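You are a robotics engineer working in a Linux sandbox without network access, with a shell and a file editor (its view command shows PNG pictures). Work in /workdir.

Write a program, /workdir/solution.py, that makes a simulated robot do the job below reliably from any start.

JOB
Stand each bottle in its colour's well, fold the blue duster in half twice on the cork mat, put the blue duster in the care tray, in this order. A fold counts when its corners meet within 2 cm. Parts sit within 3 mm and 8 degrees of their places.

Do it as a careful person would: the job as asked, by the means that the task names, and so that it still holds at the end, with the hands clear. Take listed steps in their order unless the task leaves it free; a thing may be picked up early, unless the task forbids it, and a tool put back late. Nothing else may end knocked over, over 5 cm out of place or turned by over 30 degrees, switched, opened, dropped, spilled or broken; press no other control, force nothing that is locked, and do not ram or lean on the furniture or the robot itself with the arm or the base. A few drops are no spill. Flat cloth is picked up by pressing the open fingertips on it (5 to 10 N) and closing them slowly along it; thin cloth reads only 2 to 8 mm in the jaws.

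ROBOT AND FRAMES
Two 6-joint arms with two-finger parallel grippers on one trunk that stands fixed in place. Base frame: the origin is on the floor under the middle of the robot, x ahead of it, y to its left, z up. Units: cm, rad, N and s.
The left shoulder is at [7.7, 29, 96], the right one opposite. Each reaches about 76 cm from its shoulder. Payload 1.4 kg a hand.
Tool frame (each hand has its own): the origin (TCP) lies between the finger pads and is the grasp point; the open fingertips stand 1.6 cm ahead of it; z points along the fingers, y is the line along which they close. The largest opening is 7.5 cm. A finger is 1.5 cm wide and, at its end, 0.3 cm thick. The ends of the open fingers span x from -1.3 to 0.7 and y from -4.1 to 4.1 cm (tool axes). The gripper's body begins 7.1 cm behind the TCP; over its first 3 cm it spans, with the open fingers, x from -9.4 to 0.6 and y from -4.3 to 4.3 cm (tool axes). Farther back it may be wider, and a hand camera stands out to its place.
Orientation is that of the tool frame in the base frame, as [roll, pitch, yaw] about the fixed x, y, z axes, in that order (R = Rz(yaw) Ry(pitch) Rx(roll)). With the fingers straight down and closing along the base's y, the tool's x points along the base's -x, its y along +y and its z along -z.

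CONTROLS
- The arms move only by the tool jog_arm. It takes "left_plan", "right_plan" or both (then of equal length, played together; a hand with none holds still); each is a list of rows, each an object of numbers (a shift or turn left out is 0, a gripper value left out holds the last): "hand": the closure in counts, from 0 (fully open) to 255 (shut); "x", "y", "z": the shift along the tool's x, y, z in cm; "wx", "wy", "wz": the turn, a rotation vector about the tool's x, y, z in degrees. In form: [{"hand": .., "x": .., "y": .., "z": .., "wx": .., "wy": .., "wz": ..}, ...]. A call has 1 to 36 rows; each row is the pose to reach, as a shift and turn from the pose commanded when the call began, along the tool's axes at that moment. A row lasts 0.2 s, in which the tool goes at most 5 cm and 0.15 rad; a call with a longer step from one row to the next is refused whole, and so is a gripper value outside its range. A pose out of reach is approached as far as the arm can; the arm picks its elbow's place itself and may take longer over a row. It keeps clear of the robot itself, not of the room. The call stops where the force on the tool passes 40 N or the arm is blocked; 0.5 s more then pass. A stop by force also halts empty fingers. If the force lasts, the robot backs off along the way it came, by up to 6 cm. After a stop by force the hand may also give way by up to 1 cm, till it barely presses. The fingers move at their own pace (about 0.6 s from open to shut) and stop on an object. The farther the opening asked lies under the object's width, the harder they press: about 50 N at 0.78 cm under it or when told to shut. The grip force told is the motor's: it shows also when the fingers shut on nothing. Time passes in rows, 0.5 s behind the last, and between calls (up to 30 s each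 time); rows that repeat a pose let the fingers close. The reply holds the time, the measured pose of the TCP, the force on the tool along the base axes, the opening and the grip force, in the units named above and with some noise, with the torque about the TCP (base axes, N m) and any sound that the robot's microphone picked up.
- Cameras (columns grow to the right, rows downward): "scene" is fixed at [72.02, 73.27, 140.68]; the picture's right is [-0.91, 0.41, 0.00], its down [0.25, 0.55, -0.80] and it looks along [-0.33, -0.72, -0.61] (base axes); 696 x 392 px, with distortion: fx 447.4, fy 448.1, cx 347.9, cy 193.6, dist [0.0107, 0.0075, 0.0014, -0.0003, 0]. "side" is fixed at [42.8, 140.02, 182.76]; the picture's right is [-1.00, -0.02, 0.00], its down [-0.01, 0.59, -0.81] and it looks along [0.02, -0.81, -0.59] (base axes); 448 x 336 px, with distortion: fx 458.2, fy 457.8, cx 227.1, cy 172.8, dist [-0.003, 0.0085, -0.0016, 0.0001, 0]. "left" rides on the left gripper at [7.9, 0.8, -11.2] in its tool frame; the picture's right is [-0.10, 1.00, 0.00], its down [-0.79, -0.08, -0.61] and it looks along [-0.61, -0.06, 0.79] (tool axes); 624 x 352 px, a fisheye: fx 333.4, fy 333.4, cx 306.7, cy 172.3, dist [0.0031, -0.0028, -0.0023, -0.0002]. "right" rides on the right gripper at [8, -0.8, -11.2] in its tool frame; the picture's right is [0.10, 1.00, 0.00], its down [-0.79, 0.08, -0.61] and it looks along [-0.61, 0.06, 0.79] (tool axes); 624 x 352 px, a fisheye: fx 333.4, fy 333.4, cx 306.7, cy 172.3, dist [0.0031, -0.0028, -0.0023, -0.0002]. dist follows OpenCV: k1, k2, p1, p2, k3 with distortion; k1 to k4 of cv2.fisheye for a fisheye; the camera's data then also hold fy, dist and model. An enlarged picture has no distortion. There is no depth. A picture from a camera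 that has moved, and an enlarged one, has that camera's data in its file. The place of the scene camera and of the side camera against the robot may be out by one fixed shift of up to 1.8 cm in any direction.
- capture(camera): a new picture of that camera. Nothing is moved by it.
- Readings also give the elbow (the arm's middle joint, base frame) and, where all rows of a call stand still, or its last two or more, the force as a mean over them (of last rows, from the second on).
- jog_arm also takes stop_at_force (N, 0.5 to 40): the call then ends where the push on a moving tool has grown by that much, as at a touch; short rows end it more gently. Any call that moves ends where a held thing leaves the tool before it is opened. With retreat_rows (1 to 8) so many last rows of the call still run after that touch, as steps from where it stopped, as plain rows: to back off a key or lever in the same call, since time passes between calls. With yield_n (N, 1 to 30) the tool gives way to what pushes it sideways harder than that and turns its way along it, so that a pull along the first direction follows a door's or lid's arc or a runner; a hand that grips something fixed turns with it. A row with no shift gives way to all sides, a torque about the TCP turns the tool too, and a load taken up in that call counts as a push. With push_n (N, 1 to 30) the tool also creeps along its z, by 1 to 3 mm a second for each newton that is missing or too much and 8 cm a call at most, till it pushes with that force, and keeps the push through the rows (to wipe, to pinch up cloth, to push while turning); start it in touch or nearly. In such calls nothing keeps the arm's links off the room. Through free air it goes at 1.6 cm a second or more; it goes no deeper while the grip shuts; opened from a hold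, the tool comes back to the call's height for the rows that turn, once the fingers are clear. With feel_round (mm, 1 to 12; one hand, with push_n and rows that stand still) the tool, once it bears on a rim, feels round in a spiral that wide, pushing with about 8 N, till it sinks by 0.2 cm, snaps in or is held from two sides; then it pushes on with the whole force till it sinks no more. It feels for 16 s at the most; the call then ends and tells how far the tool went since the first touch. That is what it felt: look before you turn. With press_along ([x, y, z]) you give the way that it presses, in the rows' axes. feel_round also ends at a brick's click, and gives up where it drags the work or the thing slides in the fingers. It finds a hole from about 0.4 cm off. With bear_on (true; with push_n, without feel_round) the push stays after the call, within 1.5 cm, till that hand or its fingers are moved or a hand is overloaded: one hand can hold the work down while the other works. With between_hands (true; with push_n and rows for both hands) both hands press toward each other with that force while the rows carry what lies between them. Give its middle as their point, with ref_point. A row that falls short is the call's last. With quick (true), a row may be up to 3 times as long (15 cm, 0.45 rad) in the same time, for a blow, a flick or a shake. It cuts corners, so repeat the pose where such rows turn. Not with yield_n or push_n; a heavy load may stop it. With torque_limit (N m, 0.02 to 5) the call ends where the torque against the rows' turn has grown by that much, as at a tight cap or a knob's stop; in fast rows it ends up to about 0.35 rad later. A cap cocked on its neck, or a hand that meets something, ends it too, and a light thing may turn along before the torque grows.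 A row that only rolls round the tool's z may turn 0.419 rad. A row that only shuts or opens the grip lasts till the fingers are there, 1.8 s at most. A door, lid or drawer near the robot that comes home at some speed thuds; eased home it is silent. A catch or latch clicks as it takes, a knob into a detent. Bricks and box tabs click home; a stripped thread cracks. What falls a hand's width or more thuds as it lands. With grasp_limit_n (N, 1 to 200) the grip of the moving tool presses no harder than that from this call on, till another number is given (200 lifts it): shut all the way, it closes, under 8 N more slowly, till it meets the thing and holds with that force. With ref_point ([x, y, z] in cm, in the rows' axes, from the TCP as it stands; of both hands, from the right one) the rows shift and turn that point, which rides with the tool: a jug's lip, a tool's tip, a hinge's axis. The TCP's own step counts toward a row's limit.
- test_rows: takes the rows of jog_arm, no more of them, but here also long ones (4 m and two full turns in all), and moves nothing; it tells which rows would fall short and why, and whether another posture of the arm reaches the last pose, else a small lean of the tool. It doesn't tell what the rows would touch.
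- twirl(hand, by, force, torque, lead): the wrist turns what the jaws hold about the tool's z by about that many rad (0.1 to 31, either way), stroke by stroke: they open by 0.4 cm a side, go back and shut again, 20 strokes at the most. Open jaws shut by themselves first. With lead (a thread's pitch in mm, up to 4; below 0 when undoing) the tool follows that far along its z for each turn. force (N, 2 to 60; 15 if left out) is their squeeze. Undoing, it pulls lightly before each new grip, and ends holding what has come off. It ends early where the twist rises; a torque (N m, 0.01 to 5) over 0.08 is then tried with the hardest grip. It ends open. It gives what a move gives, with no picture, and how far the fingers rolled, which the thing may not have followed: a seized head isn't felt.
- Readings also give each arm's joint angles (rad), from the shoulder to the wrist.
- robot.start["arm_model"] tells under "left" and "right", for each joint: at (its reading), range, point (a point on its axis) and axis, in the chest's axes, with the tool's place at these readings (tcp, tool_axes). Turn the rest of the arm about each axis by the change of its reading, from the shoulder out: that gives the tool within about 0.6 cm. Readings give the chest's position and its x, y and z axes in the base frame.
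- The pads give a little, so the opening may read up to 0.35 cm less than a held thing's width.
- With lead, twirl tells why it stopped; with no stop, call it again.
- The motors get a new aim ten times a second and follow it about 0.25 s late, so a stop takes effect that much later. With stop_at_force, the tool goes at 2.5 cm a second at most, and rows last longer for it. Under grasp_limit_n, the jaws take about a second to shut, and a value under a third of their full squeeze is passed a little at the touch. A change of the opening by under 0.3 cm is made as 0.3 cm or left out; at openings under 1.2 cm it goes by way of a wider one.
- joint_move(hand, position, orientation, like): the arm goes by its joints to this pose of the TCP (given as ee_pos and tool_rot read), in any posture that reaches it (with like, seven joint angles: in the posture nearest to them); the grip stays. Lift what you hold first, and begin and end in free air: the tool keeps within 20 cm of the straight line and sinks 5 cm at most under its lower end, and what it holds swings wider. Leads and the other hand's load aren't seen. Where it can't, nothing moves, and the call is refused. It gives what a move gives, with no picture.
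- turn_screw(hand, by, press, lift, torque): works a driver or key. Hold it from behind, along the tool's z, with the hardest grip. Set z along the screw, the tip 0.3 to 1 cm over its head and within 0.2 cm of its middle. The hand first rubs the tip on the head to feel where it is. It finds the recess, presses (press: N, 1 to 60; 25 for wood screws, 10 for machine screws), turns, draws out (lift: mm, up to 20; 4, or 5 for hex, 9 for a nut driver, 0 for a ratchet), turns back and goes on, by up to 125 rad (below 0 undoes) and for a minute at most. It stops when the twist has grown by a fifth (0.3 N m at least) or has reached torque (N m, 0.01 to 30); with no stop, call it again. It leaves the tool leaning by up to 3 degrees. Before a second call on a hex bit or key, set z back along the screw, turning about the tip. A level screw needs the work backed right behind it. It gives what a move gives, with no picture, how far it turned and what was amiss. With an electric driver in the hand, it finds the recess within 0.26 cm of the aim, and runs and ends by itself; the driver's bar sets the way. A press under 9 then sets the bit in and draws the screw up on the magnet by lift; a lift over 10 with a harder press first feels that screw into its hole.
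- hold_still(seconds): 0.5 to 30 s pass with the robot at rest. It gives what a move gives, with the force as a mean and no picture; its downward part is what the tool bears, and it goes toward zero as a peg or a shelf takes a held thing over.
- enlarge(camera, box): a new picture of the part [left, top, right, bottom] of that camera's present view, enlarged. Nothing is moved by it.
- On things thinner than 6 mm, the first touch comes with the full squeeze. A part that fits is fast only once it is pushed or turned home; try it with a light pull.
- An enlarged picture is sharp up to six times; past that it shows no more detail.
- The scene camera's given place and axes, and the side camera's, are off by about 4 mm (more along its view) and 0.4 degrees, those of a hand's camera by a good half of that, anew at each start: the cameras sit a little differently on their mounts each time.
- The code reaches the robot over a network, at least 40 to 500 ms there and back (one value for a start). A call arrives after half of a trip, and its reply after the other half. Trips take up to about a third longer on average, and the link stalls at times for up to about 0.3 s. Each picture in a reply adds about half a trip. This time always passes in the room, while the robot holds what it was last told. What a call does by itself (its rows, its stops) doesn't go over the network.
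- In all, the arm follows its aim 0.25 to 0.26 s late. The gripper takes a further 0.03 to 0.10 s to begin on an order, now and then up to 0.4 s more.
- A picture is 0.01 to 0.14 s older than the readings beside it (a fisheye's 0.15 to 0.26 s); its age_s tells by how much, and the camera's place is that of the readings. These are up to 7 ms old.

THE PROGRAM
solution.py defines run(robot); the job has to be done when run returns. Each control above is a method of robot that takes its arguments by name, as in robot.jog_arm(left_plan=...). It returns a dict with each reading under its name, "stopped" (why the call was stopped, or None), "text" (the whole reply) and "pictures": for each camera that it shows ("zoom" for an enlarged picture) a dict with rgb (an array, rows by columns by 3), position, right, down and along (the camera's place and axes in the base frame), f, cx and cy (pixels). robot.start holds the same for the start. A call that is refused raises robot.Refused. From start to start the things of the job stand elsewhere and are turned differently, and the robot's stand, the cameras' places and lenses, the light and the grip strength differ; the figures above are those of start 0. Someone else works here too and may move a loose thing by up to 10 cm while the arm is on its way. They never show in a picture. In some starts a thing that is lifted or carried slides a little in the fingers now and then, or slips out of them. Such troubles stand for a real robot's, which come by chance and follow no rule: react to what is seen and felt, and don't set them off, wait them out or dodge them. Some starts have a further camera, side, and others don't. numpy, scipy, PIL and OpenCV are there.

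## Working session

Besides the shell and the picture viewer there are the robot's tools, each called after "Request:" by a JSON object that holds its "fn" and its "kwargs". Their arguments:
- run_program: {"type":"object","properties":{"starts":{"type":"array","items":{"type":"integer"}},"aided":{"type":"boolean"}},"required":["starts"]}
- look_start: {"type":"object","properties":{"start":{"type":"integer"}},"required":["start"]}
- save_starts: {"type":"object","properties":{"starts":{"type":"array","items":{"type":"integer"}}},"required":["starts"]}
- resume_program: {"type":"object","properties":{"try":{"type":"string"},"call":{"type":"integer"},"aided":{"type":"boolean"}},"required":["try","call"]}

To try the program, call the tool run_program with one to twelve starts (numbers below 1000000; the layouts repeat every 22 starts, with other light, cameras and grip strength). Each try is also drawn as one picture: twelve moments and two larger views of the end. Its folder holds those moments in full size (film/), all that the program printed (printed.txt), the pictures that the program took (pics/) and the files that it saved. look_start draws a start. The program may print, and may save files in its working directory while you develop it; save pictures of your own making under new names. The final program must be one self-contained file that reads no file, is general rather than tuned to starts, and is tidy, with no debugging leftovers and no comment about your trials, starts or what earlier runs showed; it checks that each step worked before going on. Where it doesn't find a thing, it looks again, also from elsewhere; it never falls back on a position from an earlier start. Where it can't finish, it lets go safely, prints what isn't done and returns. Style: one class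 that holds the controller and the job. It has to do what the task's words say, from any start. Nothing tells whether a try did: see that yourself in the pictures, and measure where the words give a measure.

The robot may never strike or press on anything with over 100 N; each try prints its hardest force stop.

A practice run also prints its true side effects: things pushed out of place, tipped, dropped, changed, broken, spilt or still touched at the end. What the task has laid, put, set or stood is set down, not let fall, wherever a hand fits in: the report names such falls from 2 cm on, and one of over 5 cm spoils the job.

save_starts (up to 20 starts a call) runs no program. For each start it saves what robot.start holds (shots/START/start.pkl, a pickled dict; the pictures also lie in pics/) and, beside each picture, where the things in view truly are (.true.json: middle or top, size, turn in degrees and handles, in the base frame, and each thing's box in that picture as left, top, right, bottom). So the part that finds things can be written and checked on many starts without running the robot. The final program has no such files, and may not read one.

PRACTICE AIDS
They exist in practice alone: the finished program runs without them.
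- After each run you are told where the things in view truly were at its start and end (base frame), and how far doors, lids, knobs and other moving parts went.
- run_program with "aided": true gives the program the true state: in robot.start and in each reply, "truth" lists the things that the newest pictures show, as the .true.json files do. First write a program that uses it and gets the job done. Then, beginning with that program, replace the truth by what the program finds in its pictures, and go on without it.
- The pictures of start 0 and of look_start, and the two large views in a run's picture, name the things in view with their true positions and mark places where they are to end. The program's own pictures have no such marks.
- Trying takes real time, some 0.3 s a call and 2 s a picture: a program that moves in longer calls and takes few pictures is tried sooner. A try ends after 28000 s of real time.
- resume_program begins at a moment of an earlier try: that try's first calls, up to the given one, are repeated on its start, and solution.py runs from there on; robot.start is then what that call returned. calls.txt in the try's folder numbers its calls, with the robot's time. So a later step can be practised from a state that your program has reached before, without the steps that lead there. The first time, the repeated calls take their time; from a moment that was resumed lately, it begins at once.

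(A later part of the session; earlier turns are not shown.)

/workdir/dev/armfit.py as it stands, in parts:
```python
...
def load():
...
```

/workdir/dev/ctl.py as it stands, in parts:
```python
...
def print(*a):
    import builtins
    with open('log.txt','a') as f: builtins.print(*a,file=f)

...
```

View /tmp/s.png

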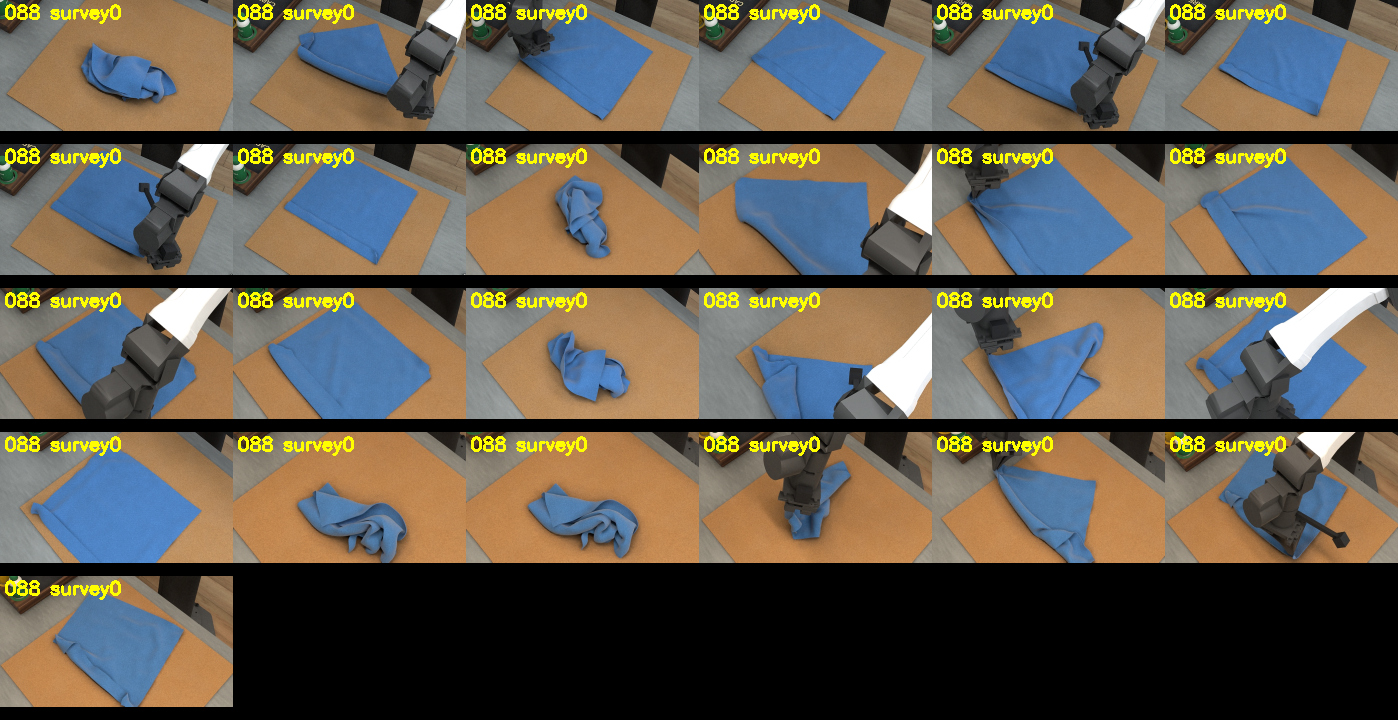

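```bash
cd /workdir/runs; grep -E "#(24[0-4]) " 088_start116/log.txt | cut -c1-420; grep -E "#(30[6-9]) " 088_start113/log.txt | cut -c1-420; python3 - <<'EOF'
import pickle,numpy as np
for r,n in (('088_start116',242),('088_start113',308)):
    c=pickle.load(open(r+'/calls.pkl','rb')); print(c[n][2]['text'][:900]); print(c[n-1][2].get('left_joint angles'))
EOF
ls 088_start116/film; cd ../dev; python3 - <<'EOF'
import cv2,glob,numpy as np
a=[cv2.imread(f) for f in [glob.glob('/workdir/runs/088_start116/pics/000_s*')[0]]+sorted(glob.glob('/workdir/runs/088_start116/film/*'))[9:12]]
a=[cv2.resize(i,(700,420)) for i in a]
cv2.imwrite('/tmp/s.png',np.vstack([np.hstack(a[:2]),np.hstack(a[2:4])]))
EOF
```

```text
  #240 t400.6 jog_arm n=6  r [35.42, 12.07, 83.61] F[1.7, 2.4, 0.0] w2.98
  #241 enlarge scene
  #242 t403.1 jog_arm n=11  l [41.48, 24.33, 79.22] F[-1.7, -1.0, 0.0] w0.18 STOP stopped in row 7 (left hand): the arm was blocked (forearm on something outside); the commanded pose is now the measured one LEANT the left forearm leant on something, up to 36 N
  #243 t405.8 jog_arm n=10  r [27.64, -8.13, 103.19] F[1.2, 0.1, 0.0] w7.5
  #244 enlarge scene
  #306 t471.3 jog_arm n=6  r [36.35, 15.89, 83.63] F[-0.9, -1.9, -1.3] w2.97
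  #307 enlarge scene
  #308 t473.4 jog_arm n=8  l [42.64, 28.22, 80.05] F[-0.1, -0.9, 0.8] w0.24 STOP stopped in row 6 (left hand): the arm was blocked; the commanded pose is now the measured one LEANT the left forearm leant on something, up to 28 N
  #309 t476.1 jog_arm n=10  r [29.21, -7.82, 103.25] F[1.0, 0.8, 0.5] w7.5
t: 403.1
left_ee_pos: [41.48, 24.33, 79.22]
left_tool_rot: [-2.222, -0.035, 2.993]
left_contact_force: [-1.7, -1.0, 0.0]
left_ft_torque: [-0.04, 0.01, 0.08]
left_gripper_width: 0.18
left_grasp_force: 26.3
left_joint angles: [-0.157, 1.021, 0.0, 1.372, 1.155, 0.719, -0.475]
left_elbow: [30.19, 33.89, 109.8]
right_ee_pos: [35.44, 12.04, 83.55]
right_tool_rot: [-3.131, 0.576, -1.536]
right_contact_force: [-0.6, -0.4, -0.9]
right_ft_torque: [0.03, 0.01, 0.03]
right_gripper_width: 2.98
right_grasp_force: 0.1
right_joint angles: [0.894, 0.754, 0.0, 1.412, 0.513, 1.215, -0.623]
right_elbow: [18.61, -14.32, 115.3]
left joints allow a turn about the tool's z of: [1.571, -2.618]
the left forearm leant on something, up to 36 N
chest position: [-0.01, 0.0, 95.99]
chest axes: [[1.0, 0.0001, 0.0], [-0.0001, 1.0, 0.0], [0.0, 0.0, 1.0]]
hardest press of base, trunk or arm so far: 32 N
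stops so far: 1
st
None
t: 473.4
left_ee_pos: [42.64, 28.22, 80.05]
left_tool_rot: [-2.171, -0.072, 2.977]
left_contact_force: [-0.1, -0.9, 0.8]
left_ft_torque: [0.04, -0.01, -0.03]
left_gripper_width: 0.24
left_grasp_force: 32.6
left_joint angles: [-0.244, 1.18, 0.0, 1.07, 1.464, 0.737, -0.63]
left_elbow: [31.61, 36.41, 106.02]
right_ee_pos: [36.29, 15.99, 83.64]
right_tool_rot: [-3.122, 0.593, -1.546]
right_contact_force: [0.2, 0.1, -0.6]
right_ft_torque: [0.01, -0.04, 0.01]
right_gripper_width: 2.97
right_grasp_force: 0.0
right_joint angles: [0.93, 0.881, 0.0, 1.185, 0.574, 1.236, -0.572]
right_elbow: [19.39, -12.08, 112.8]
left joints allow a turn about the tool's z of: [1.396, -2.793]
the left forearm leant on something, up to 28 N
chest position: [-0.0, -0.01, 96.0]
chest axes: [[1.0, 0.0, 0.0], [0.0, 1.0, 0.0], [0.0, 0.0, 1.0]]
stops so far: 1
stopped in row 6 (left hand): the arm was blocked; the comman
None
00_0s.png
01_21s.png
02_50s.png
03_69s.png
04_90s.png
05_115s.png
06_139s.png
07_176s.png
08_219s.png
09_275s.png
10_364s.png
11_450s.png
```

View /tmp/s.png

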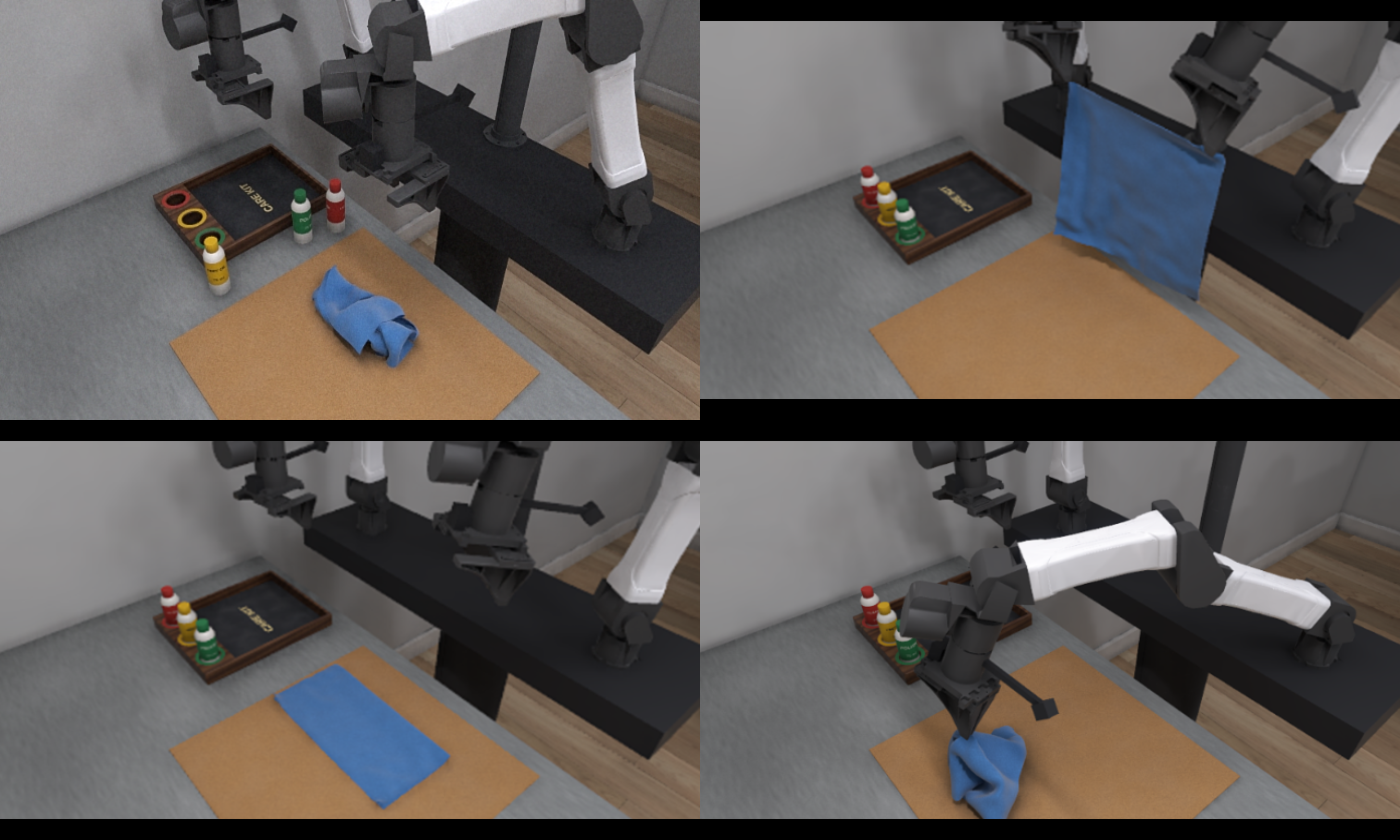

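```bash
cd /workdir; python3 - <<'EOF'
import json,glob
for s in list(range(110,121))+[131]:
    for f in sorted(glob.glob(f'runs/088_start{s}/pics/000_s*.json')):
        if 'true' in f: continue
        j=json.load(open(f)); print(s,f[-12:],j.get('position'),end=' ')
    print()
EOF
ls runs/088_start113/pics | head -8; cd dev; python3 - <<'EOF'
import cv2,glob,numpy as np
fs=[f for s in (113,116,110,119,120,131,114,117) for f in glob.glob(f'/workdir/runs/088_start{s}/pics/000_side.png')]+glob.glob('/workdir/start0/pics/000_side.png')
print(fs)
a=[cv2.resize(cv2.imread(f),(700,525)) for f in fs][:4]
while len(a)<4: a.append(a[0]*0)
cv2.imwrite('/tmp/s.png',np.vstack([np.hstack(a[:2]),np.hstack(a[2:4])]))
EOF
```

```text
110 0_scene.json [96.24, -26.25, 155.27] 110 00_side.json [83.8, 64.26, 144.49] 
111 0_scene.json [56.76, 74.65, 134.5] 111 00_side.json [66.05, 123.07, 194.65] 
112 0_scene.json [90.72, -22.16, 158.35] 112 00_side.json [27.27, 72.16, 144.63] 
113 0_scene.json [87.42, 18.35, 159.33] 113 00_side.json [70.91, 71.8, 184.67] 
114 0_scene.json [85.64, 51.23, 154.36] 114 00_side.json [82.57, 112.4, 208.21] 
115 0_scene.json [95.26, 26.09, 155.19] 115 00_side.json [92.0, -36.95, 160.79] 
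116 0_scene.json [80.01, 53.01, 144.73] 116 00_side.json [90.35, -14.32, 162.71] 
117 0_scene.json [78.65, 51.83, 151.87] 117 00_side.json [87.57, -33.03, 157.15] 
118 0_scene.json [56.77, 56.93, 151.38] 118 00_side.json [71.63, 125.11, 184.15] 
119 0_scene.json [45.41, 70.28, 144.51] 119 00_side.json [84.34, 96.48, 217.17] 
120 0_scene.json [68.88, 45.94, 158.41] 120 00_side.json [24.33, 78.47, 185.19] 
131 0_scene.json [101.49, -40.75, 150.19] 131 00_side.json [53.68, 54.48, 150.7] 
000_left.json
000_left.png
000_right.json
000_right.png
000_scene.json
000_scene.png
000_side.json
000_side.png
['/workdir/runs/088_start113/pics/000_side.png', '/workdir/runs/088_start116/pics/000_side.png', '/workdir/runs/088_start110/pics/000_side.png', '/workdir/runs/088_start119/pics/000_side.png', '/workdir/runs/088_start120/pics/000_side.png', '/workdir/runs/088_start131/pics/000_side.png', '/workdir/runs/088_start114/pics/000_side.png', '/workdir/runs/088_start117/pics/000_side.png', '/workdir/start0/pics/000_side.png']
```

View /tmp/s.png

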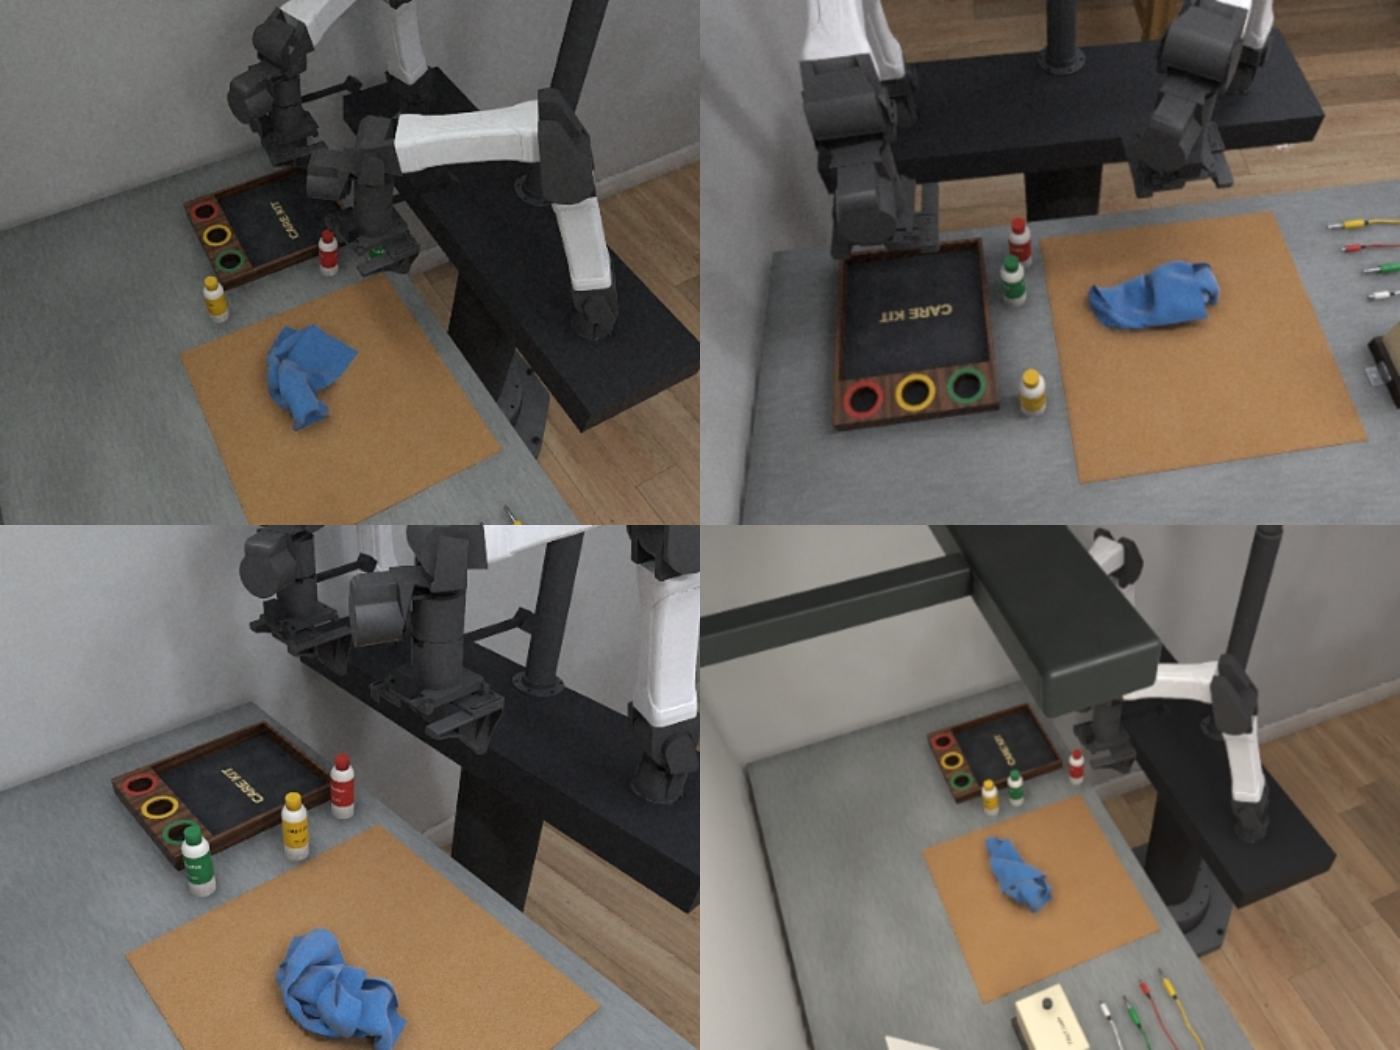

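```bash
cd /workdir/runs; for d in 086_* 087_*; do awk -v d=$d '/^EXP survey1/{a=$0} /^STAGE pinched2/{t=$0} /^EXP pinched2/{p=$0} /^EXP hung2/{h=$0; print d; print "  " substr(a,5,112); print "  " t; print "  " substr(p,5,112); print "  " substr(h,5,105)} /^EXP survey2/{if(h){print "  " substr($0,5,112); h=""}}' $d/log.txt; done | sed 's/0, /,/g; s/0)/)/g' | cut -c1-125
```

```text
086_start66
  survey1 ((-4.5,9.4,0.1), (-4.8,-19.0,0.2), (-4.6,-19.8,0.2), (-3.8,8.6,1.3)) d [ 0.8  1.1 27
  STAGE pinched2 262 [-9.2 -5.   2.4] [-25.8 -49.7  21. ]
  pinched2 ((-6.4,6.6,0.1), (-6.4,-17.0,0.3), (-6.3,-17.2,0.5), (-6.2,5.9,1.4)) d [ 0.2  0.7 2
  hung2 ((-5.0,2.3,5.0), (-4.8,1.7,5.4), (-4.1,0.8,6.0), (-4.7,4.6,6.0)) d [0.6 1.1 1.7
  survey2 ((-3.5,-0.5,0.1), (-4.2,-1.8,0.1), (-3.3,-2.4,0.1), (-3.5,-0.9,1.4)) d [0.4 1.1 1.1 
086_start69
  survey1 ((2.0,9.7,0.4), (-0.8,7.9,0.1), (1.8,-19.4,0.1), (1.9,-18.9,1.0)) d [ 0.5  3.3 26.9 
  STAGE pinched2 353 [-2.  -4.2  2.8] [-19.8 -44.2  21.1]
  pinched2 ((0.5,7.3,1.3), (-1.4,6.7,1.0), (-0.1,-16.2,0.1), (-0.1,-15.8,1.0)) d [ 0.4  2.  22
  hung2 ((1.1,5.3,4.8), (0.6,3.9,4.4), (1.9,3.1,4.4), (1.9,1.7,5.6)) d [1.4 1.5 1.5 2.3
086_start72
  survey1 ((1.6,-19.1,0.1), (2.0,-16.4,2.2), (1.7,9.2,1.0), (0.3,7.6,0.4)) d [ 2.1  2.7 24.1 2
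  STAGE pinched2 288 [-3.1 -4.3  2.4] [-20.1 -39.7  21.2]
  pinched2 ((-0.2,-16.0,0.1), (0.0,-13.6,2.1), (-0.8,8.5,1.4), (-1.6,7.2,0.5)) d [ 1.5  2.4 20
  hung2 ((0.8,1.7,5.7), (2.1,-0.2,7.9), (1.5,5.2,5.5), (2.8,4.3,6.0)) d [1.6 2.3 3.3 3.
086_start76
  survey1 ((6.5,-19.5,0.6), (5.7,-19.6,0.1), (5.7,9.4,0.2), (5.9,7.6,2.1)) d [ 0.8  1.8 27.1 2
  STAGE pinched2 301 [ 1.9 -4.8  2.8] [-15.5 -44.7  21. ]
  pinched2 ((4.3,-16.8,0.6), (4.1,-16.8,0.1), (3.9,7.0,0.2), (3.5,5.3,2.2)) d [ 0.2  1.7 22.1 
  hung2 ((5.5,2.5,4.7), (5.2,4.0,4.2), (5.3,4.5,4.3), (5.5,6.3,7.0)) d [0.5 1.5 1.8 2. 
086_start81
  survey1 ((1.2,-20.5,0.3), (3.1,7.9,0.1), (-2.7,9.4,0.3), (0.8,-17.1,0.8)) d [ 3.4  6.  25.1 
  STAGE pinched2 290 [-2.9 -5.6  3.3] [-20.  -36.1  21. ]
  pinched2 ((-1.1,-16.4,1.0), (0.7,6.9,0.1), (-3.0,8.5,0.4), (-1.2,-15.9,0.1)) d [ 0.5  4.  22
  hung2 ((1.5,1.8,5.8), (1.0,4.3,3.2), (-2.2,5.5,1.7), (0.4,3.8,5.2)) d [0.8 2.3 2.5 3.
087_start89
  survey1 ((-3.9,10.2,0.1), (-3.3,-18.0,0.1), (-3.1,-19.3,0.7), (-3.2,9.5,0.1)) d [ 1.   1.3 2
  STAGE pinched2 297 [-8.1 -3.9  2.3] [-25.4 -46.3  21.3]
  pinched2 ((-6.1,8.1,0.1), (-4.5,-14.9,0.1), (-4.7,-15.0,1.0), (-6.0,7.5,0.3)) d [ 0.2  0.6 2
  hung2 ((-6.0,1.7,4.0), (-3.8,4.3,6.1), (-3.8,2.1,6.2), (-4.8,4.2,5.6)) d [1.  2.2 2.2
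  survey2 ((-8.6,-0.2,0.1), (-3.7,-2.0,0.2), (-4.2,-2.2,0.1), (-4.0,-0.5,0.1)) d [0.5 1.5 1.7 
087_start91
  survey1 ((0.9,9.5,0.9), (0.5,8.9,0.5), (-0.8,-18.8,0.1), (-0.2,-18.3,2.7)) d [ 0.7  0.8 27.2
  STAGE pinched2 312 [-3.9 -4.2  2.3] [-21.6 -44.8  21.3]
  pinched2 ((-0.4,5.1,1.0), (-0.4,5.2,0.7), (-2.8,-17.4,0.1), (-2.3,-15.6,1.2)) d [ 0.1  1.9 2
  hung2 ((0.1,6.9,8.7), (0.8,4.6,8.0), (-0.1,4.4,5.0), (-0.6,0.5,6.6)) d [0.9 2.4 2.5 3
  survey2 ((1.3,-3.2,1.4), (0.7,-4.8,0.8), (0.2,-0.3,1.2), (0.8,-4.4,0.6)) d [0.4 1.3 1.7 3.1 
087_start93
  survey1 ((-3.9,-19.3,0.9), (-3.6,9.7,0.8), (-4.7,10.0,0.1), (-4.3,-19.0,0.2)) d [ 0.5  1.1 2
  STAGE pinched2 234 [-8.7 -4.1  2.2] [-25.6 -36.2  21.1]
  pinched2 ((-6.4,-17.0,1.0), (-6.0,6.3,0.7), (-6.3,6.2,0.1), (-6.3,-17.3,0.2)) d [ 0.3  0.3 2
  hung2 ((-4.2,-0.4,4.7), (-4.2,4.9,7.0), (-4.5,2.2,6.3), (-3.6,1.3,3.7)) d [1.3 1.8 2.
  survey2 ((-2.3,-1.8,0.1), (-2.1,-2.8,1.6), (-2.3,-2.5,0.8), (-2.8,0.4,0.1)) d [0.4 0.7 1.  2
087_start94
  survey1 ((1.9,-19.4,1.0), (1.8,-20.0,0.1), (2.2,9.6,0.3), (1.3,8.2,1.1)) d [ 0.6  1.7 27.6 2
  STAGE pinched2 248 [-2.9 -4.1  2.2] [-19.6 -40.2  21.2]
  pinched2 ((0.0,-15.8,1.0), (0.0,-16.3,0.1), (0.5,7.8,0.3), (-0.6,6.2,1.1)) d [ 0.5  1.9 22. 
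  hung2 ((1.6,2.1,5.6), (1.2,2.8,4.6), (1.6,5.4,4.8), (0.3,6.2,6.9)) d [0.8 1.5 2.6 3.3
  survey2 ((2.7,-2.2,0.1), (2.2,-1.9,0.2), (3.3,-0.3,0.3), (2.2,-1.8,1.3)) d [0.1 0.6 0.6 1.9 
087_start95
  survey1 ((1.7,-19.2,0.5), (1.1,-17.7,0.6), (-0.2,11.7,0.2), (0.7,8.4,1.0)) d [ 1.6  3.4 26.1
  STAGE pinched2 317 [-3.1 -2.9  2.2] [-20.  -44.6  21.2]
  pinched2 ((0.3,-14.1,0.4), (-0.3,-12.8,0.6), (-2.1,10.9,0.2), (-0.6,7.6,1.1)) d [ 1.4  3.6 2
  hung2 ((1.0,1.5,5.5), (0.3,2.3,6.4), (1.7,4.6,3.3), (0.3,6.5,7.1)) d [1.1 2.4 2.7 3.2
  survey2 ((2.3,-5.6,0.1), (2.2,-4.0,0.2), (2.7,1.0,0.1), (3.0,-1.9,1.3)) d [1.6 2.2 2.9 3.8 5
087_start96
  survey1 ((-2.8,-19.5,0.1), (-2.8,-19.7,0.3), (-2.1,9.2,1.0), (-2.3,9.8,0.4)) d [ 0.2  0.6 28
  STAGE pinched2 335 [-7.4 -4.1  2.1] [-24.1 -40.5  21. ]
  pinched2 ((-4.3,-16.2,0.1), (-4.7,-16.1,0.4), (-3.9,7.2,1.0), (-3.8,7.7,0.4)) d [ 0.4  0.5 2
  hung2 ((-4.0,3.8,4.1), (-3.7,2.6,4.7), (-3.6,5.5,5.1), (-3.8,4.5,4.1)) d [0.7 1.  1.2
  survey2 ((-2.6,-0.5,0.1), (-4.6,-0.9,0.1), (-1.2,-0.7,0.9), (-1.5,-0.1,0.4)) d [0.7 1.2 1.4 
087_start97
  survey1 ((-3.9,-19.4,0.3), (-5.1,-19.0,0.1), (-4.3,10.1,0.1), (-4.6,9.3,1.4)) d [ 0.9  1.3 2
  STAGE pinched2 248 [-9.6 -4.1  2.3] [-26.3 -45.6  21.3]
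  pinched2 ((-6.1,-16.2,0.4), (-6.6,-16.3,0.1), (-6.8,9.6,0.1), (-6.5,6.8,1.4)) d [ 0.5  2.8 2
  hung2 ((-4.8,2.3,5.4), (-6.6,3.6,4.6), (-6.6,4.5,1.3), (-7.9,6.2,5.6)) d [0.9 2.1 2.2
  survey2 ((-3.8,-2.2,0.1), (-5.5,-1.2,0.1), (-6.3,2.8,0.1), (-5.5,-0.4,1.3)) d [0.8 2.  2.5 3
087_start98
  survey1 ((6.8,-19.9,0.9), (6.6,-19.8,0.7), (7.1,9.4,0.4), (6.4,8.1,1.0)) d [ 0.2  1.5 27.9 2
  STAGE pinched2 260 [ 2.4 -4.7  2.4] [-14.5 -44.8  21.1]
  pinched2 ((4.8,-16.6,0.7), (4.7,-16.9,0.6), (5.3,6.8,0.4), (4.3,5.5,1.1)) d [ 0.3  1.6 22.1 
  hung2 ((6.2,2.8,5.2), (6.1,2.5,4.7), (5.9,4.7,4.5), (4.6,4.9,6.3)) d [0.3 1.3 1.9 2.2
  survey2 ((7.3,-2.2,0.1), (6.9,-1.0,0.1), (7.3,-0.1,0.2), (6.3,-1.2,1.2)) d [0.6 1.  1.3 1.4 
087_start99
  survey1 ((-6.2,11.7,0.5), (-6.0,9.6,0.3), (-6.6,-19.1,2.2), (-7.2,-15.9,0.1)) d [ 2.1  3.3 2
  STAGE pinched2 267 [-9.9 -3.5  2.2] [-26.3 -39.8  21. ]
  pinched2 ((-8.0,9.1,0.5), (-8.0,6.8,0.3), (-8.5,-15.3,0.3), (-5.3,-14.3,0.1)) d [ 2.3  3.4 2
  hung2 ((-3.7,5.0,4.2), (-4.9,6.0,7.3), (-4.4,0.9,6.0), (-1.2,3.3,7.7)) d [1.6 3.  4. 
  survey2 ((-2.7,-1.1,0.2), (-3.6,-2.0,2.2), (-5.1,-3.5,0.1), (-2.0,-4.5,1.3)) d [1.3 2.1 3.  
```

```bash
cd /workdir; wc -l src/*.py dev/*.py; cat src/60_fold.py
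```

```text
    89 src/00_head.py
   383 src/10_geom.py
    78 src/20_outline.py
   403 src/30_ctl.py
   355 src/40_bottles.py
   187 src/50_duster.py
   262 src/60_fold.py
    19 dev/armchk.py
    19 dev/armfit.py
    27 dev/armfit2.py
    27 dev/armfit3.py
    18 dev/b.py
    21 dev/callpics.py
    13 dev/chk.py
     7 dev/cp.py
    21 dev/crop.py
   114 dev/ctl.py
    18 dev/curls.py
    16 dev/dg.py
    20 dev/drift.py
    64 dev/e1.py
    90 dev/e2.py
    55 dev/e3.py
    28 dev/e4.py
    31 dev/e5.py
    35 dev/edges.py
    17 dev/elbow.py
    14 dev/ex.py
    14 dev/exp.py
    10 dev/fc.py
    18 dev/feet.py
    15 dev/geo2.py
    16 dev/grips.py
   107 dev/harness.py
  1757 dev/job.py
    52 dev/kin.py
    11 dev/kit.py
    20 dev/maps.py
    19 dev/miss.py
    49 dev/mock.py
     8 dev/multi.py
     6 dev/pics.py
     6 dev/ps.py
    23 dev/replay.py
    17 dev/shorts.py
    11 dev/sum.py
    16 dev/t.py
    21 dev/tools.py
    19 dev/top.py
    16 dev/tops.py
    13 dev/tray.py
     7 dev/why.py
  4682 total
    # ------------------------------------------------------------ opening and folding the duster

    def work_place(self):
        """Where the open duster's near right corner belongs: on the mat, with all in reach."""
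        corner = rectangle(self.mat, self.mat_yaw, MAT_SIDE - 2.6)[0]
        return np.array([max(corner[0], self.arms["right"].base[0] + 28), corner[1]])

    def hang(self, wishes):
        """Lift the duster clear of the mat, square it to the robot and pull it taut.

        Returns the span between the hands, or 0 if only one holds it."""
        tips = np.array([self.tip(hand) for hand in wishes])
        first, half = tips.mean(0), (tips[0] - tips[-1]) * [0.5, 0.5, 0]
        last = self.on_mat(self.work_place() + [-6, DUSTER_SIDE / 2], DUSTER_SIDE + 3.5)
        spin = UP * wrap(np.pi / 2 - bearing(half))
        self.lead({hand: [first + (last - first) * [part ** 2, part, np.sin(part * np.pi / 2)]
                          + side * turn(spin * part) @ half for part in (0.25, 0.5, 0.75, 1)]
                   for hand, side in zip(wishes, (1, -1))}, wishes)
        if self.holds_duster(*HANDS):
            half = np.array([0, 0.7 * DUSTER_SIDE, 0])
            self.lead({"left": [last + half], "right": [last - half]}, wishes, stop_at_force=6)
        return norm(self.tip("left") - self.tip("right")) * self.holds_duster(*HANDS)

    def draw_out(self, wishes):
        """Hang the duster up and draw it out over the mat, away from the robot, as far as what
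        hangs under the hands is long. Returns the starts of the hands' lanes."""
        span = self.hang(wishes) - 0.7
        if idle := [hand for hand in HANDS if not self.holds_duster(hand)]:
            self.travel({hand: self.lookout(hand, 0.1) for hand in idle}, FULL_OPENING)
        right = self.work_place() + [0, 9 if idle else np.clip((DUSTER_SIDE - span) / 2, -2, 5)]
        lanes = {"left": right + [0, 6 if idle else max(span, 18)], "right": right}
        lanes = {hand: lanes[hand] for hand in HANDS if hand not in idle}
        path = DRAW_BY_CORNER if idle else DRAW_BY_DIAGONAL if span > DUSTER_SIDE else DRAW_BY_EDGE
        self.sweep(lanes, AHEAD, path, wishes, 3.5)
        self.duster_place = self.work_place() + DUSTER_SIDE / 2
        return lanes

    def take_tip(self, hand, duster, cost, holding, bite):
        """Pinch the best tip of the outline that the hand can reach. Tells whether there was one."""
        for tip in tips_by(duster, cost)[:3]:
            spots = {hand: spot_at_tip(duster, tip, bite)}
            apart = all(norm(spots[hand].anchor - self.tip(other)[:2]) > 8 for other in holding)
            if stances := apart and self.pinch_stances(spots, holding):
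                self.planned(duster, spots)
                self.pinch(spots, stances, duster, 1.5)
                return True
        return False

    def spread(self, duster, keeper):
        """Hang the duster up by two tips and draw it out. Returns the hand that still holds it.

        What hangs lowest and then trails is a corner. The free hand takes that, and the other
        lets go in its turn, till the two hold the ends of one edge."""
        if keeper:
            hand, held = HANDS[keeper == "left"], self.tip(keeper)
            order = keeper, hand
            for again in (False, True):
                duster = self.survey_duster(keeper) if again else duster
                if (not self.take_tip(hand, duster, lambda p: p[:, 0] + 0.15 * abs(p[:, 1] - held[1]), [keeper], self.v['bite'] + 0.6 * again)
                        or self.holds_duster(hand)):
                    break
            if not self.holds_duster(hand):
                return None
        else:
            order = "right", "left"
            for hand, side in zip(order, (1, -1)):
                self.take_tip(hand, duster, lambda p: 0.5 * p[:, 0] + side * p[:, 1],
                              list(filter(self.holds_duster, HANDS)), self.v['bite0'])
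        holders = list(filter(self.holds_duster, HANDS))
        if not holders:
            return None
        spin = wrap(np.pi / 2 - bearing(self.tip("left") - self.tip("right"))) * (len(holders) - 1)
        if len(holders) == 1:
            other = HANDS[holders == ["left"]]
            self.travel({other: self.lookout(other, 0.1)}, FULL_OPENING)
        self.draw_out({hand: upright(np.clip(self.stance(hand)[2] + spin, -1.2, 1.2)) for hand in holders})
        holders = list(filter(self.holds_duster, order))
        self.let_go(holders[:-1])
        return holders[-1] if holders else None

    def fold_in_half(self, duster, box):
        """Pinch the open duster at both ends of its middle line and lift that, so that the halves
        hang side by side; then lay them down toward the robot. Tells whether it came to that."""
        if not self.try_pinch({hand: ridge(box.at(0.5, 0.5 + side * 0.43), box.left, facing=bearing(-side * box.left))
                               for hand, side in SIDES.items()}, duster):
            return False
        self.stage("pinched1")
        span = norm(self.tip("left") - self.tip("right"))
        right = self.work_place() + [0, (DUSTER_SIDE - span) / 2]
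        lanes = {"left": right + [0, span], "right": right}
        wishes = {hand: upright(-side * np.pi / 2) for hand, side in SIDES.items()}
        self.sweep(lanes, AHEAD, [(16, 9), (17, 17.5)], {hand: wish + [0.2, 0, 0] for hand, wish in wishes.items()}, 3)
        self.stage("hung1")
        self.sweep(lanes, AHEAD, [(15.5, 14), (11, 8), (6, 4), (2.5, 2.5)],
                   {hand: wish + [0.5, 0, 0] for hand, wish in wishes.items()}, 3)
        held = self.holds_duster(*HANDS)
        self.release(dict.fromkeys(HANDS, -1.5 * AHEAD), 3.0)
        self.duster_place = self.work_place() + [HALF_SIDE / 2, DUSTER_SIDE / 2]
        return held

    def iron_corners(self, duster, box):
        """Stroke the open duster's curled corners flat: one finger holds, the other goes outward."""
        for shares in ((1, 1), (1, 0), (0, 1), (0, 0)):
            hand, (short, inward) = HANDS[1 - shares[1]], shortfall(duster, box, shares)
            self.short(box, shares, short, "before")
            if short > self.v["short"]:
                start = max(5.6, 2 * short + 1.5)
                spot = scoop(box.at(*shares), inward, start, 1.3, step=-0.1, end=min(start - self.v["stop"], 7.3))
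                self.try_pinch({hand: spot}, duster, 3.0)
                self.stage("ironed", at=box.at(*shares), size=16)
                self.short(box, shares, short, "after")
                self.travel({hand: self.lookout(hand, 0.1)}, FULL_OPENING)

    def take_end(self, duster, box):
        """Take the halved duster's left end between the left fingers, and tell whether they hold it.

        The right hand lifts the crease, so that one finger passes under both layers from there."""
        v = self.v
        stance = np.r_[-v["lean"] * box.left, bearing(box.ahead)]
        axes, corner = stance_axes(stance), box.at(0, 1)

        def lower_finger_at(ahead, left, height):
            tip = self.on_mat(corner + ahead * box.ahead + left * box.left, height)
            return self.tip_pose(tip - axes[:, 1] * FULL_OPENING / 2, stance)

        self.travel({"left": lower_finger_at(-3, 3, 5)}, FULL_OPENING)
        shift = self.shift_seen("left", duster, box.at(0.5, 1), 10)
        spot = scoop(corner - v["from_end"] * box.left, box.ahead, v["bite2"], 3.6, bearing(box.left), step=0.2)
        if shift is None or not self.try_pinch({"right": spot}, duster, 1.5):
            return False
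        corner, held = corner + shift, self.tip("right")[:2]
        lean = max(norm(self.stance("right")[:2]) + v["lift_lean"], 0.55)
        self.sweep({"right": held}, -box.ahead, [(0, v["lift"])], {"right": upright(spot.facing, lean)})
        self.stage("lifted2", at=box.at(0.5, 0.85), size=20)
        self.move({"left": [lower_finger_at(-3, -v["depth"], v["skim"] + 1)]}, 2.5)
        self.settle({"left": lower_finger_at(-2, -v["depth"], v["skim"])}, 0.2)
        self.move({"left": [lower_finger_at(box.size[0] / 2, -v["depth"], v["skim"])]}, 1.5)
        self.stage("under2", at=box.at(0.5, 0.85), size=20)
        self.sweep({"right": held}, -box.ahead, [(0, 1.8)], {"right": self.stance("right")})
        self.jog({"left": [make_row((np.array([0, FULL_OPENING / 2, 0]) + v["rise"] * UP @ axes) * part,
                                    opening=FULL_OPENING * (1 - part)) for part in np.arange(1, 9) / 8]})
        self.set_fingers(["left"], 0)
        self.note("PINCH end", self.opening("left"))
        self.release({"right": -1.0 * box.ahead}, 3.0)
        self.stage("taken2", at=box.at(0.5, 0.85), size=20)
        return self.holds_duster("left")

    def fold_strip(self, duster, box):
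        """Turn the halved duster's left half over onto its right half, as a page is turned.
        Tells whether it came to that."""
        v, length = self.v, DUSTER_SIDE - 0.2
        if not self.take_end(duster, box):
            return False
        drawn = max(min(12, self.mat[1] + MAT_SIDE / 2 - HALF_SIDE - 4) - box.at(0.5, 0)[1], 3)
        self.sweep({"left": self.tip("left")[:2]}, box.left, [(drawn, 1.6)], {"left": self.stance("left")})
        self.duster_place = duster.middle + drawn * box.left
        box = box_of(self.survey_duster("left"))
        self.stage("drawn2", at=self.duster_place, size=34)
        held = self.tip("left")[:2]
        radius = (held - box.at(0.5, 0)) @ box.left - length / 2
        self.note("PAGE", box.at(0.5, 0) - self.mat[:2], np.degrees(bearing(box.ahead)), box.size, radius, (held - box.at(0.5, 0)) @ box.ahead)
        lane, facing = {"left": held - radius * box.left}, bearing(box.ahead)
        self.sweep(lane, box.left, [(0.8 * radius, 0.45 * radius), (0.4 * radius, 0.8 * radius), (0, 0.88 * radius)],
                   {"left": np.r_[0.25 * box.left, facing]})
        self.stage("top2", at=box.at(0.5, 0.25), size=28)
        wishes = {"left": np.r_[v["end_lean"] * box.left, facing]}
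        self.sweep(lane, -box.left, [(0.4 * radius, 0.75 * radius), (0.78 * radius, 0.45 * radius),
                                     (radius + v["beyond"], v["end_height"])], wishes)
        self.stage("down2", at=box.at(0.5, 0.25), size=22)
        held = self.holds_duster("left")
        self.release({"left": -3.5 * box.left}, 3.0)
        self.duster_place = box.at(0.5, 0) + HALF_SIDE / 2 * box.left
        return held

    def turn_over(self, duster, box):
        """Lift the folded duster by its last crease and lay it down with that toward the tray.
        Tells whether it came to that."""
        spot = scoop(box.at(self.v["part2"], 1), -box.left, self.v["bite3"], 3.6, bearing(box.ahead), step=0.3)
        if not self.try_pinch({"left": spot}, duster, 1.5):
            return False
        self.stage("pinched_turn", at=duster.middle, size=22)
        if self.v["turn"] == "flip":
            place = self.work_place() + [HALF_SIDE / 2 + 1, 6]
            self.sweep({"left": spot.anchor}, -box.left, [(1, 6), (4, 12), (7, 17)], {"left": upright(0)}, 3)
            self.sweep({"left": place}, across(AHEAD), [(15, 17)], {"left": upright(0)}, 3)
            self.stage("hung_turn", at=place + [0, 15], size=34)
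            self.sweep({"left": place}, across(AHEAD), [(13.5, 14), (8.5, 8), (3.5, 4), (0, 2.8)], {"left": np.array([0, 0.3, 0])}, 3)
            way = -across(AHEAD)
        else:
            pivot = spot.anchor - 9 * box.left
            self.lead({"left": [self.on_mat(pivot + 9.5 * direction(bearing(box.left) - angle), 7) for angle in (0, 0.6, 1.2, 1.8, 2.4)]},
                      {"left": upright(-2.2)}, 2.5)
            way = direction(-1.9)
            self.stage("hung_turn", at=pivot, size=34)
            place = self.tip("left")[:2] + 9 * way
            self.sweep({"left": place}, way, [(-4, 4.5), (0, 2.8)], {"left": upright(-2.2)})
        held = self.holds_duster("left")
        self.release({"left": 1.5 * way}, 3.0)
        self.duster_place = place - 6 * way
        return held

    def stow(self, duster, box):
        """Take the folded duster by its last crease and draw it over the rim into the tray.

        Tells whether it came to that."""
        rim = box.at(self.v["part3"], 0)
        spot = scoop(rim, box.left, self.v["bite3"], 3.6, bearing(box.ahead), step=0.3)
        if not self.try_pinch({"right": spot}, duster, 1.5):
            return False
        self.stage("pinched3")
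        self.sweep({"right": self.tip("right")[:2]}, -box.left, [(3, 3), (9, 6)], {"right": self.stance("right")})
        self.find_tray([self.look(name) for name in self.fixed])
        ahead = direction(self.tray.yaw)
        way = -across(ahead)
        self.sweep({"right": self.tray.bed + (self.v["part3"] - 0.5) * HALF_SIDE * ahead}, way,
                   [(-12, 6), (-7.5, 5), (-4, 3.5), (self.v["end3"], 2.4)],
                   {"right": np.r_[-0.5 * way, self.tray.yaw + spot.facing - bearing(box.ahead)]})
        held = self.holds_duster("right")
        self.duster_place = self.tray.bed
        self.stage("in3")
        self.release({"right": self.v["wipe3"] * way}, 3.0)
        return held

    def look_into_tray(self):
        self.travel({"right": self.reachable("right", at_height(self.tray.bed - [8, 0], self.bench + 22), 0.0)}, FULL_OPENING)
        return self.look_at_duster(["right"])

    def fold_and_stow_duster(self):
        folds, keeper, ironed, turned = 0, None, False, False
        for _ in range(self.rounds):
            if self.state["t"] > self.v["until"] + 120 * folds:
                break
            if not keeper:
                self.let_go(HANDS)
            duster = self.survey_duster(keeper)
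            box = box_of(duster)
            shown = folds_shown(box)
            self.note("BOX", folds, keeper, shown, box.at(0, 0) - self.mat[:2], np.degrees(bearing(box.ahead)), box.size, box.filled)
            self.stage("survey%d" % folds, at=duster.middle, size=32)
            if keeper and duster.area > 0.7 * DUSTER_SIDE ** 2:
                keeper = None
            elif folds == 2 and box.size.max() < 19 and not turned:
                self.save()
                turned = self.turn_over(duster, box)
            elif folds == 2 and box.size.max() < 19:
                if self.stow(duster, box):
                    box = box_of(self.look_into_tray())
                    self.note("BOX tray", box.at(0.5, 0.5) - self.tray.bed, np.degrees(bearing(box.ahead)), box.size, box.filled)
                    self.stage("tray", at=self.tray.bed, size=26)
                    return
            elif folds and shown == 1:
                self.save()
                folds = 1 + self.fold_strip(duster, box)
            elif shown == 0 and not keeper and not ironed and max(shortfall(duster, box, c)[0] for c in SQUARE + 0.5) > self.v["short"]:
                self.iron_corners(duster, box)
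                ironed = True
            elif shown == 0 and not keeper:
                self.save()
                folds = int(self.fold_in_half(duster, box))
            else:
                folds, ironed, turned, keeper = 0, False, False, self.spread(duster, keeper)
        raise Unfinished("the duster could not be folded and put in the tray")
```

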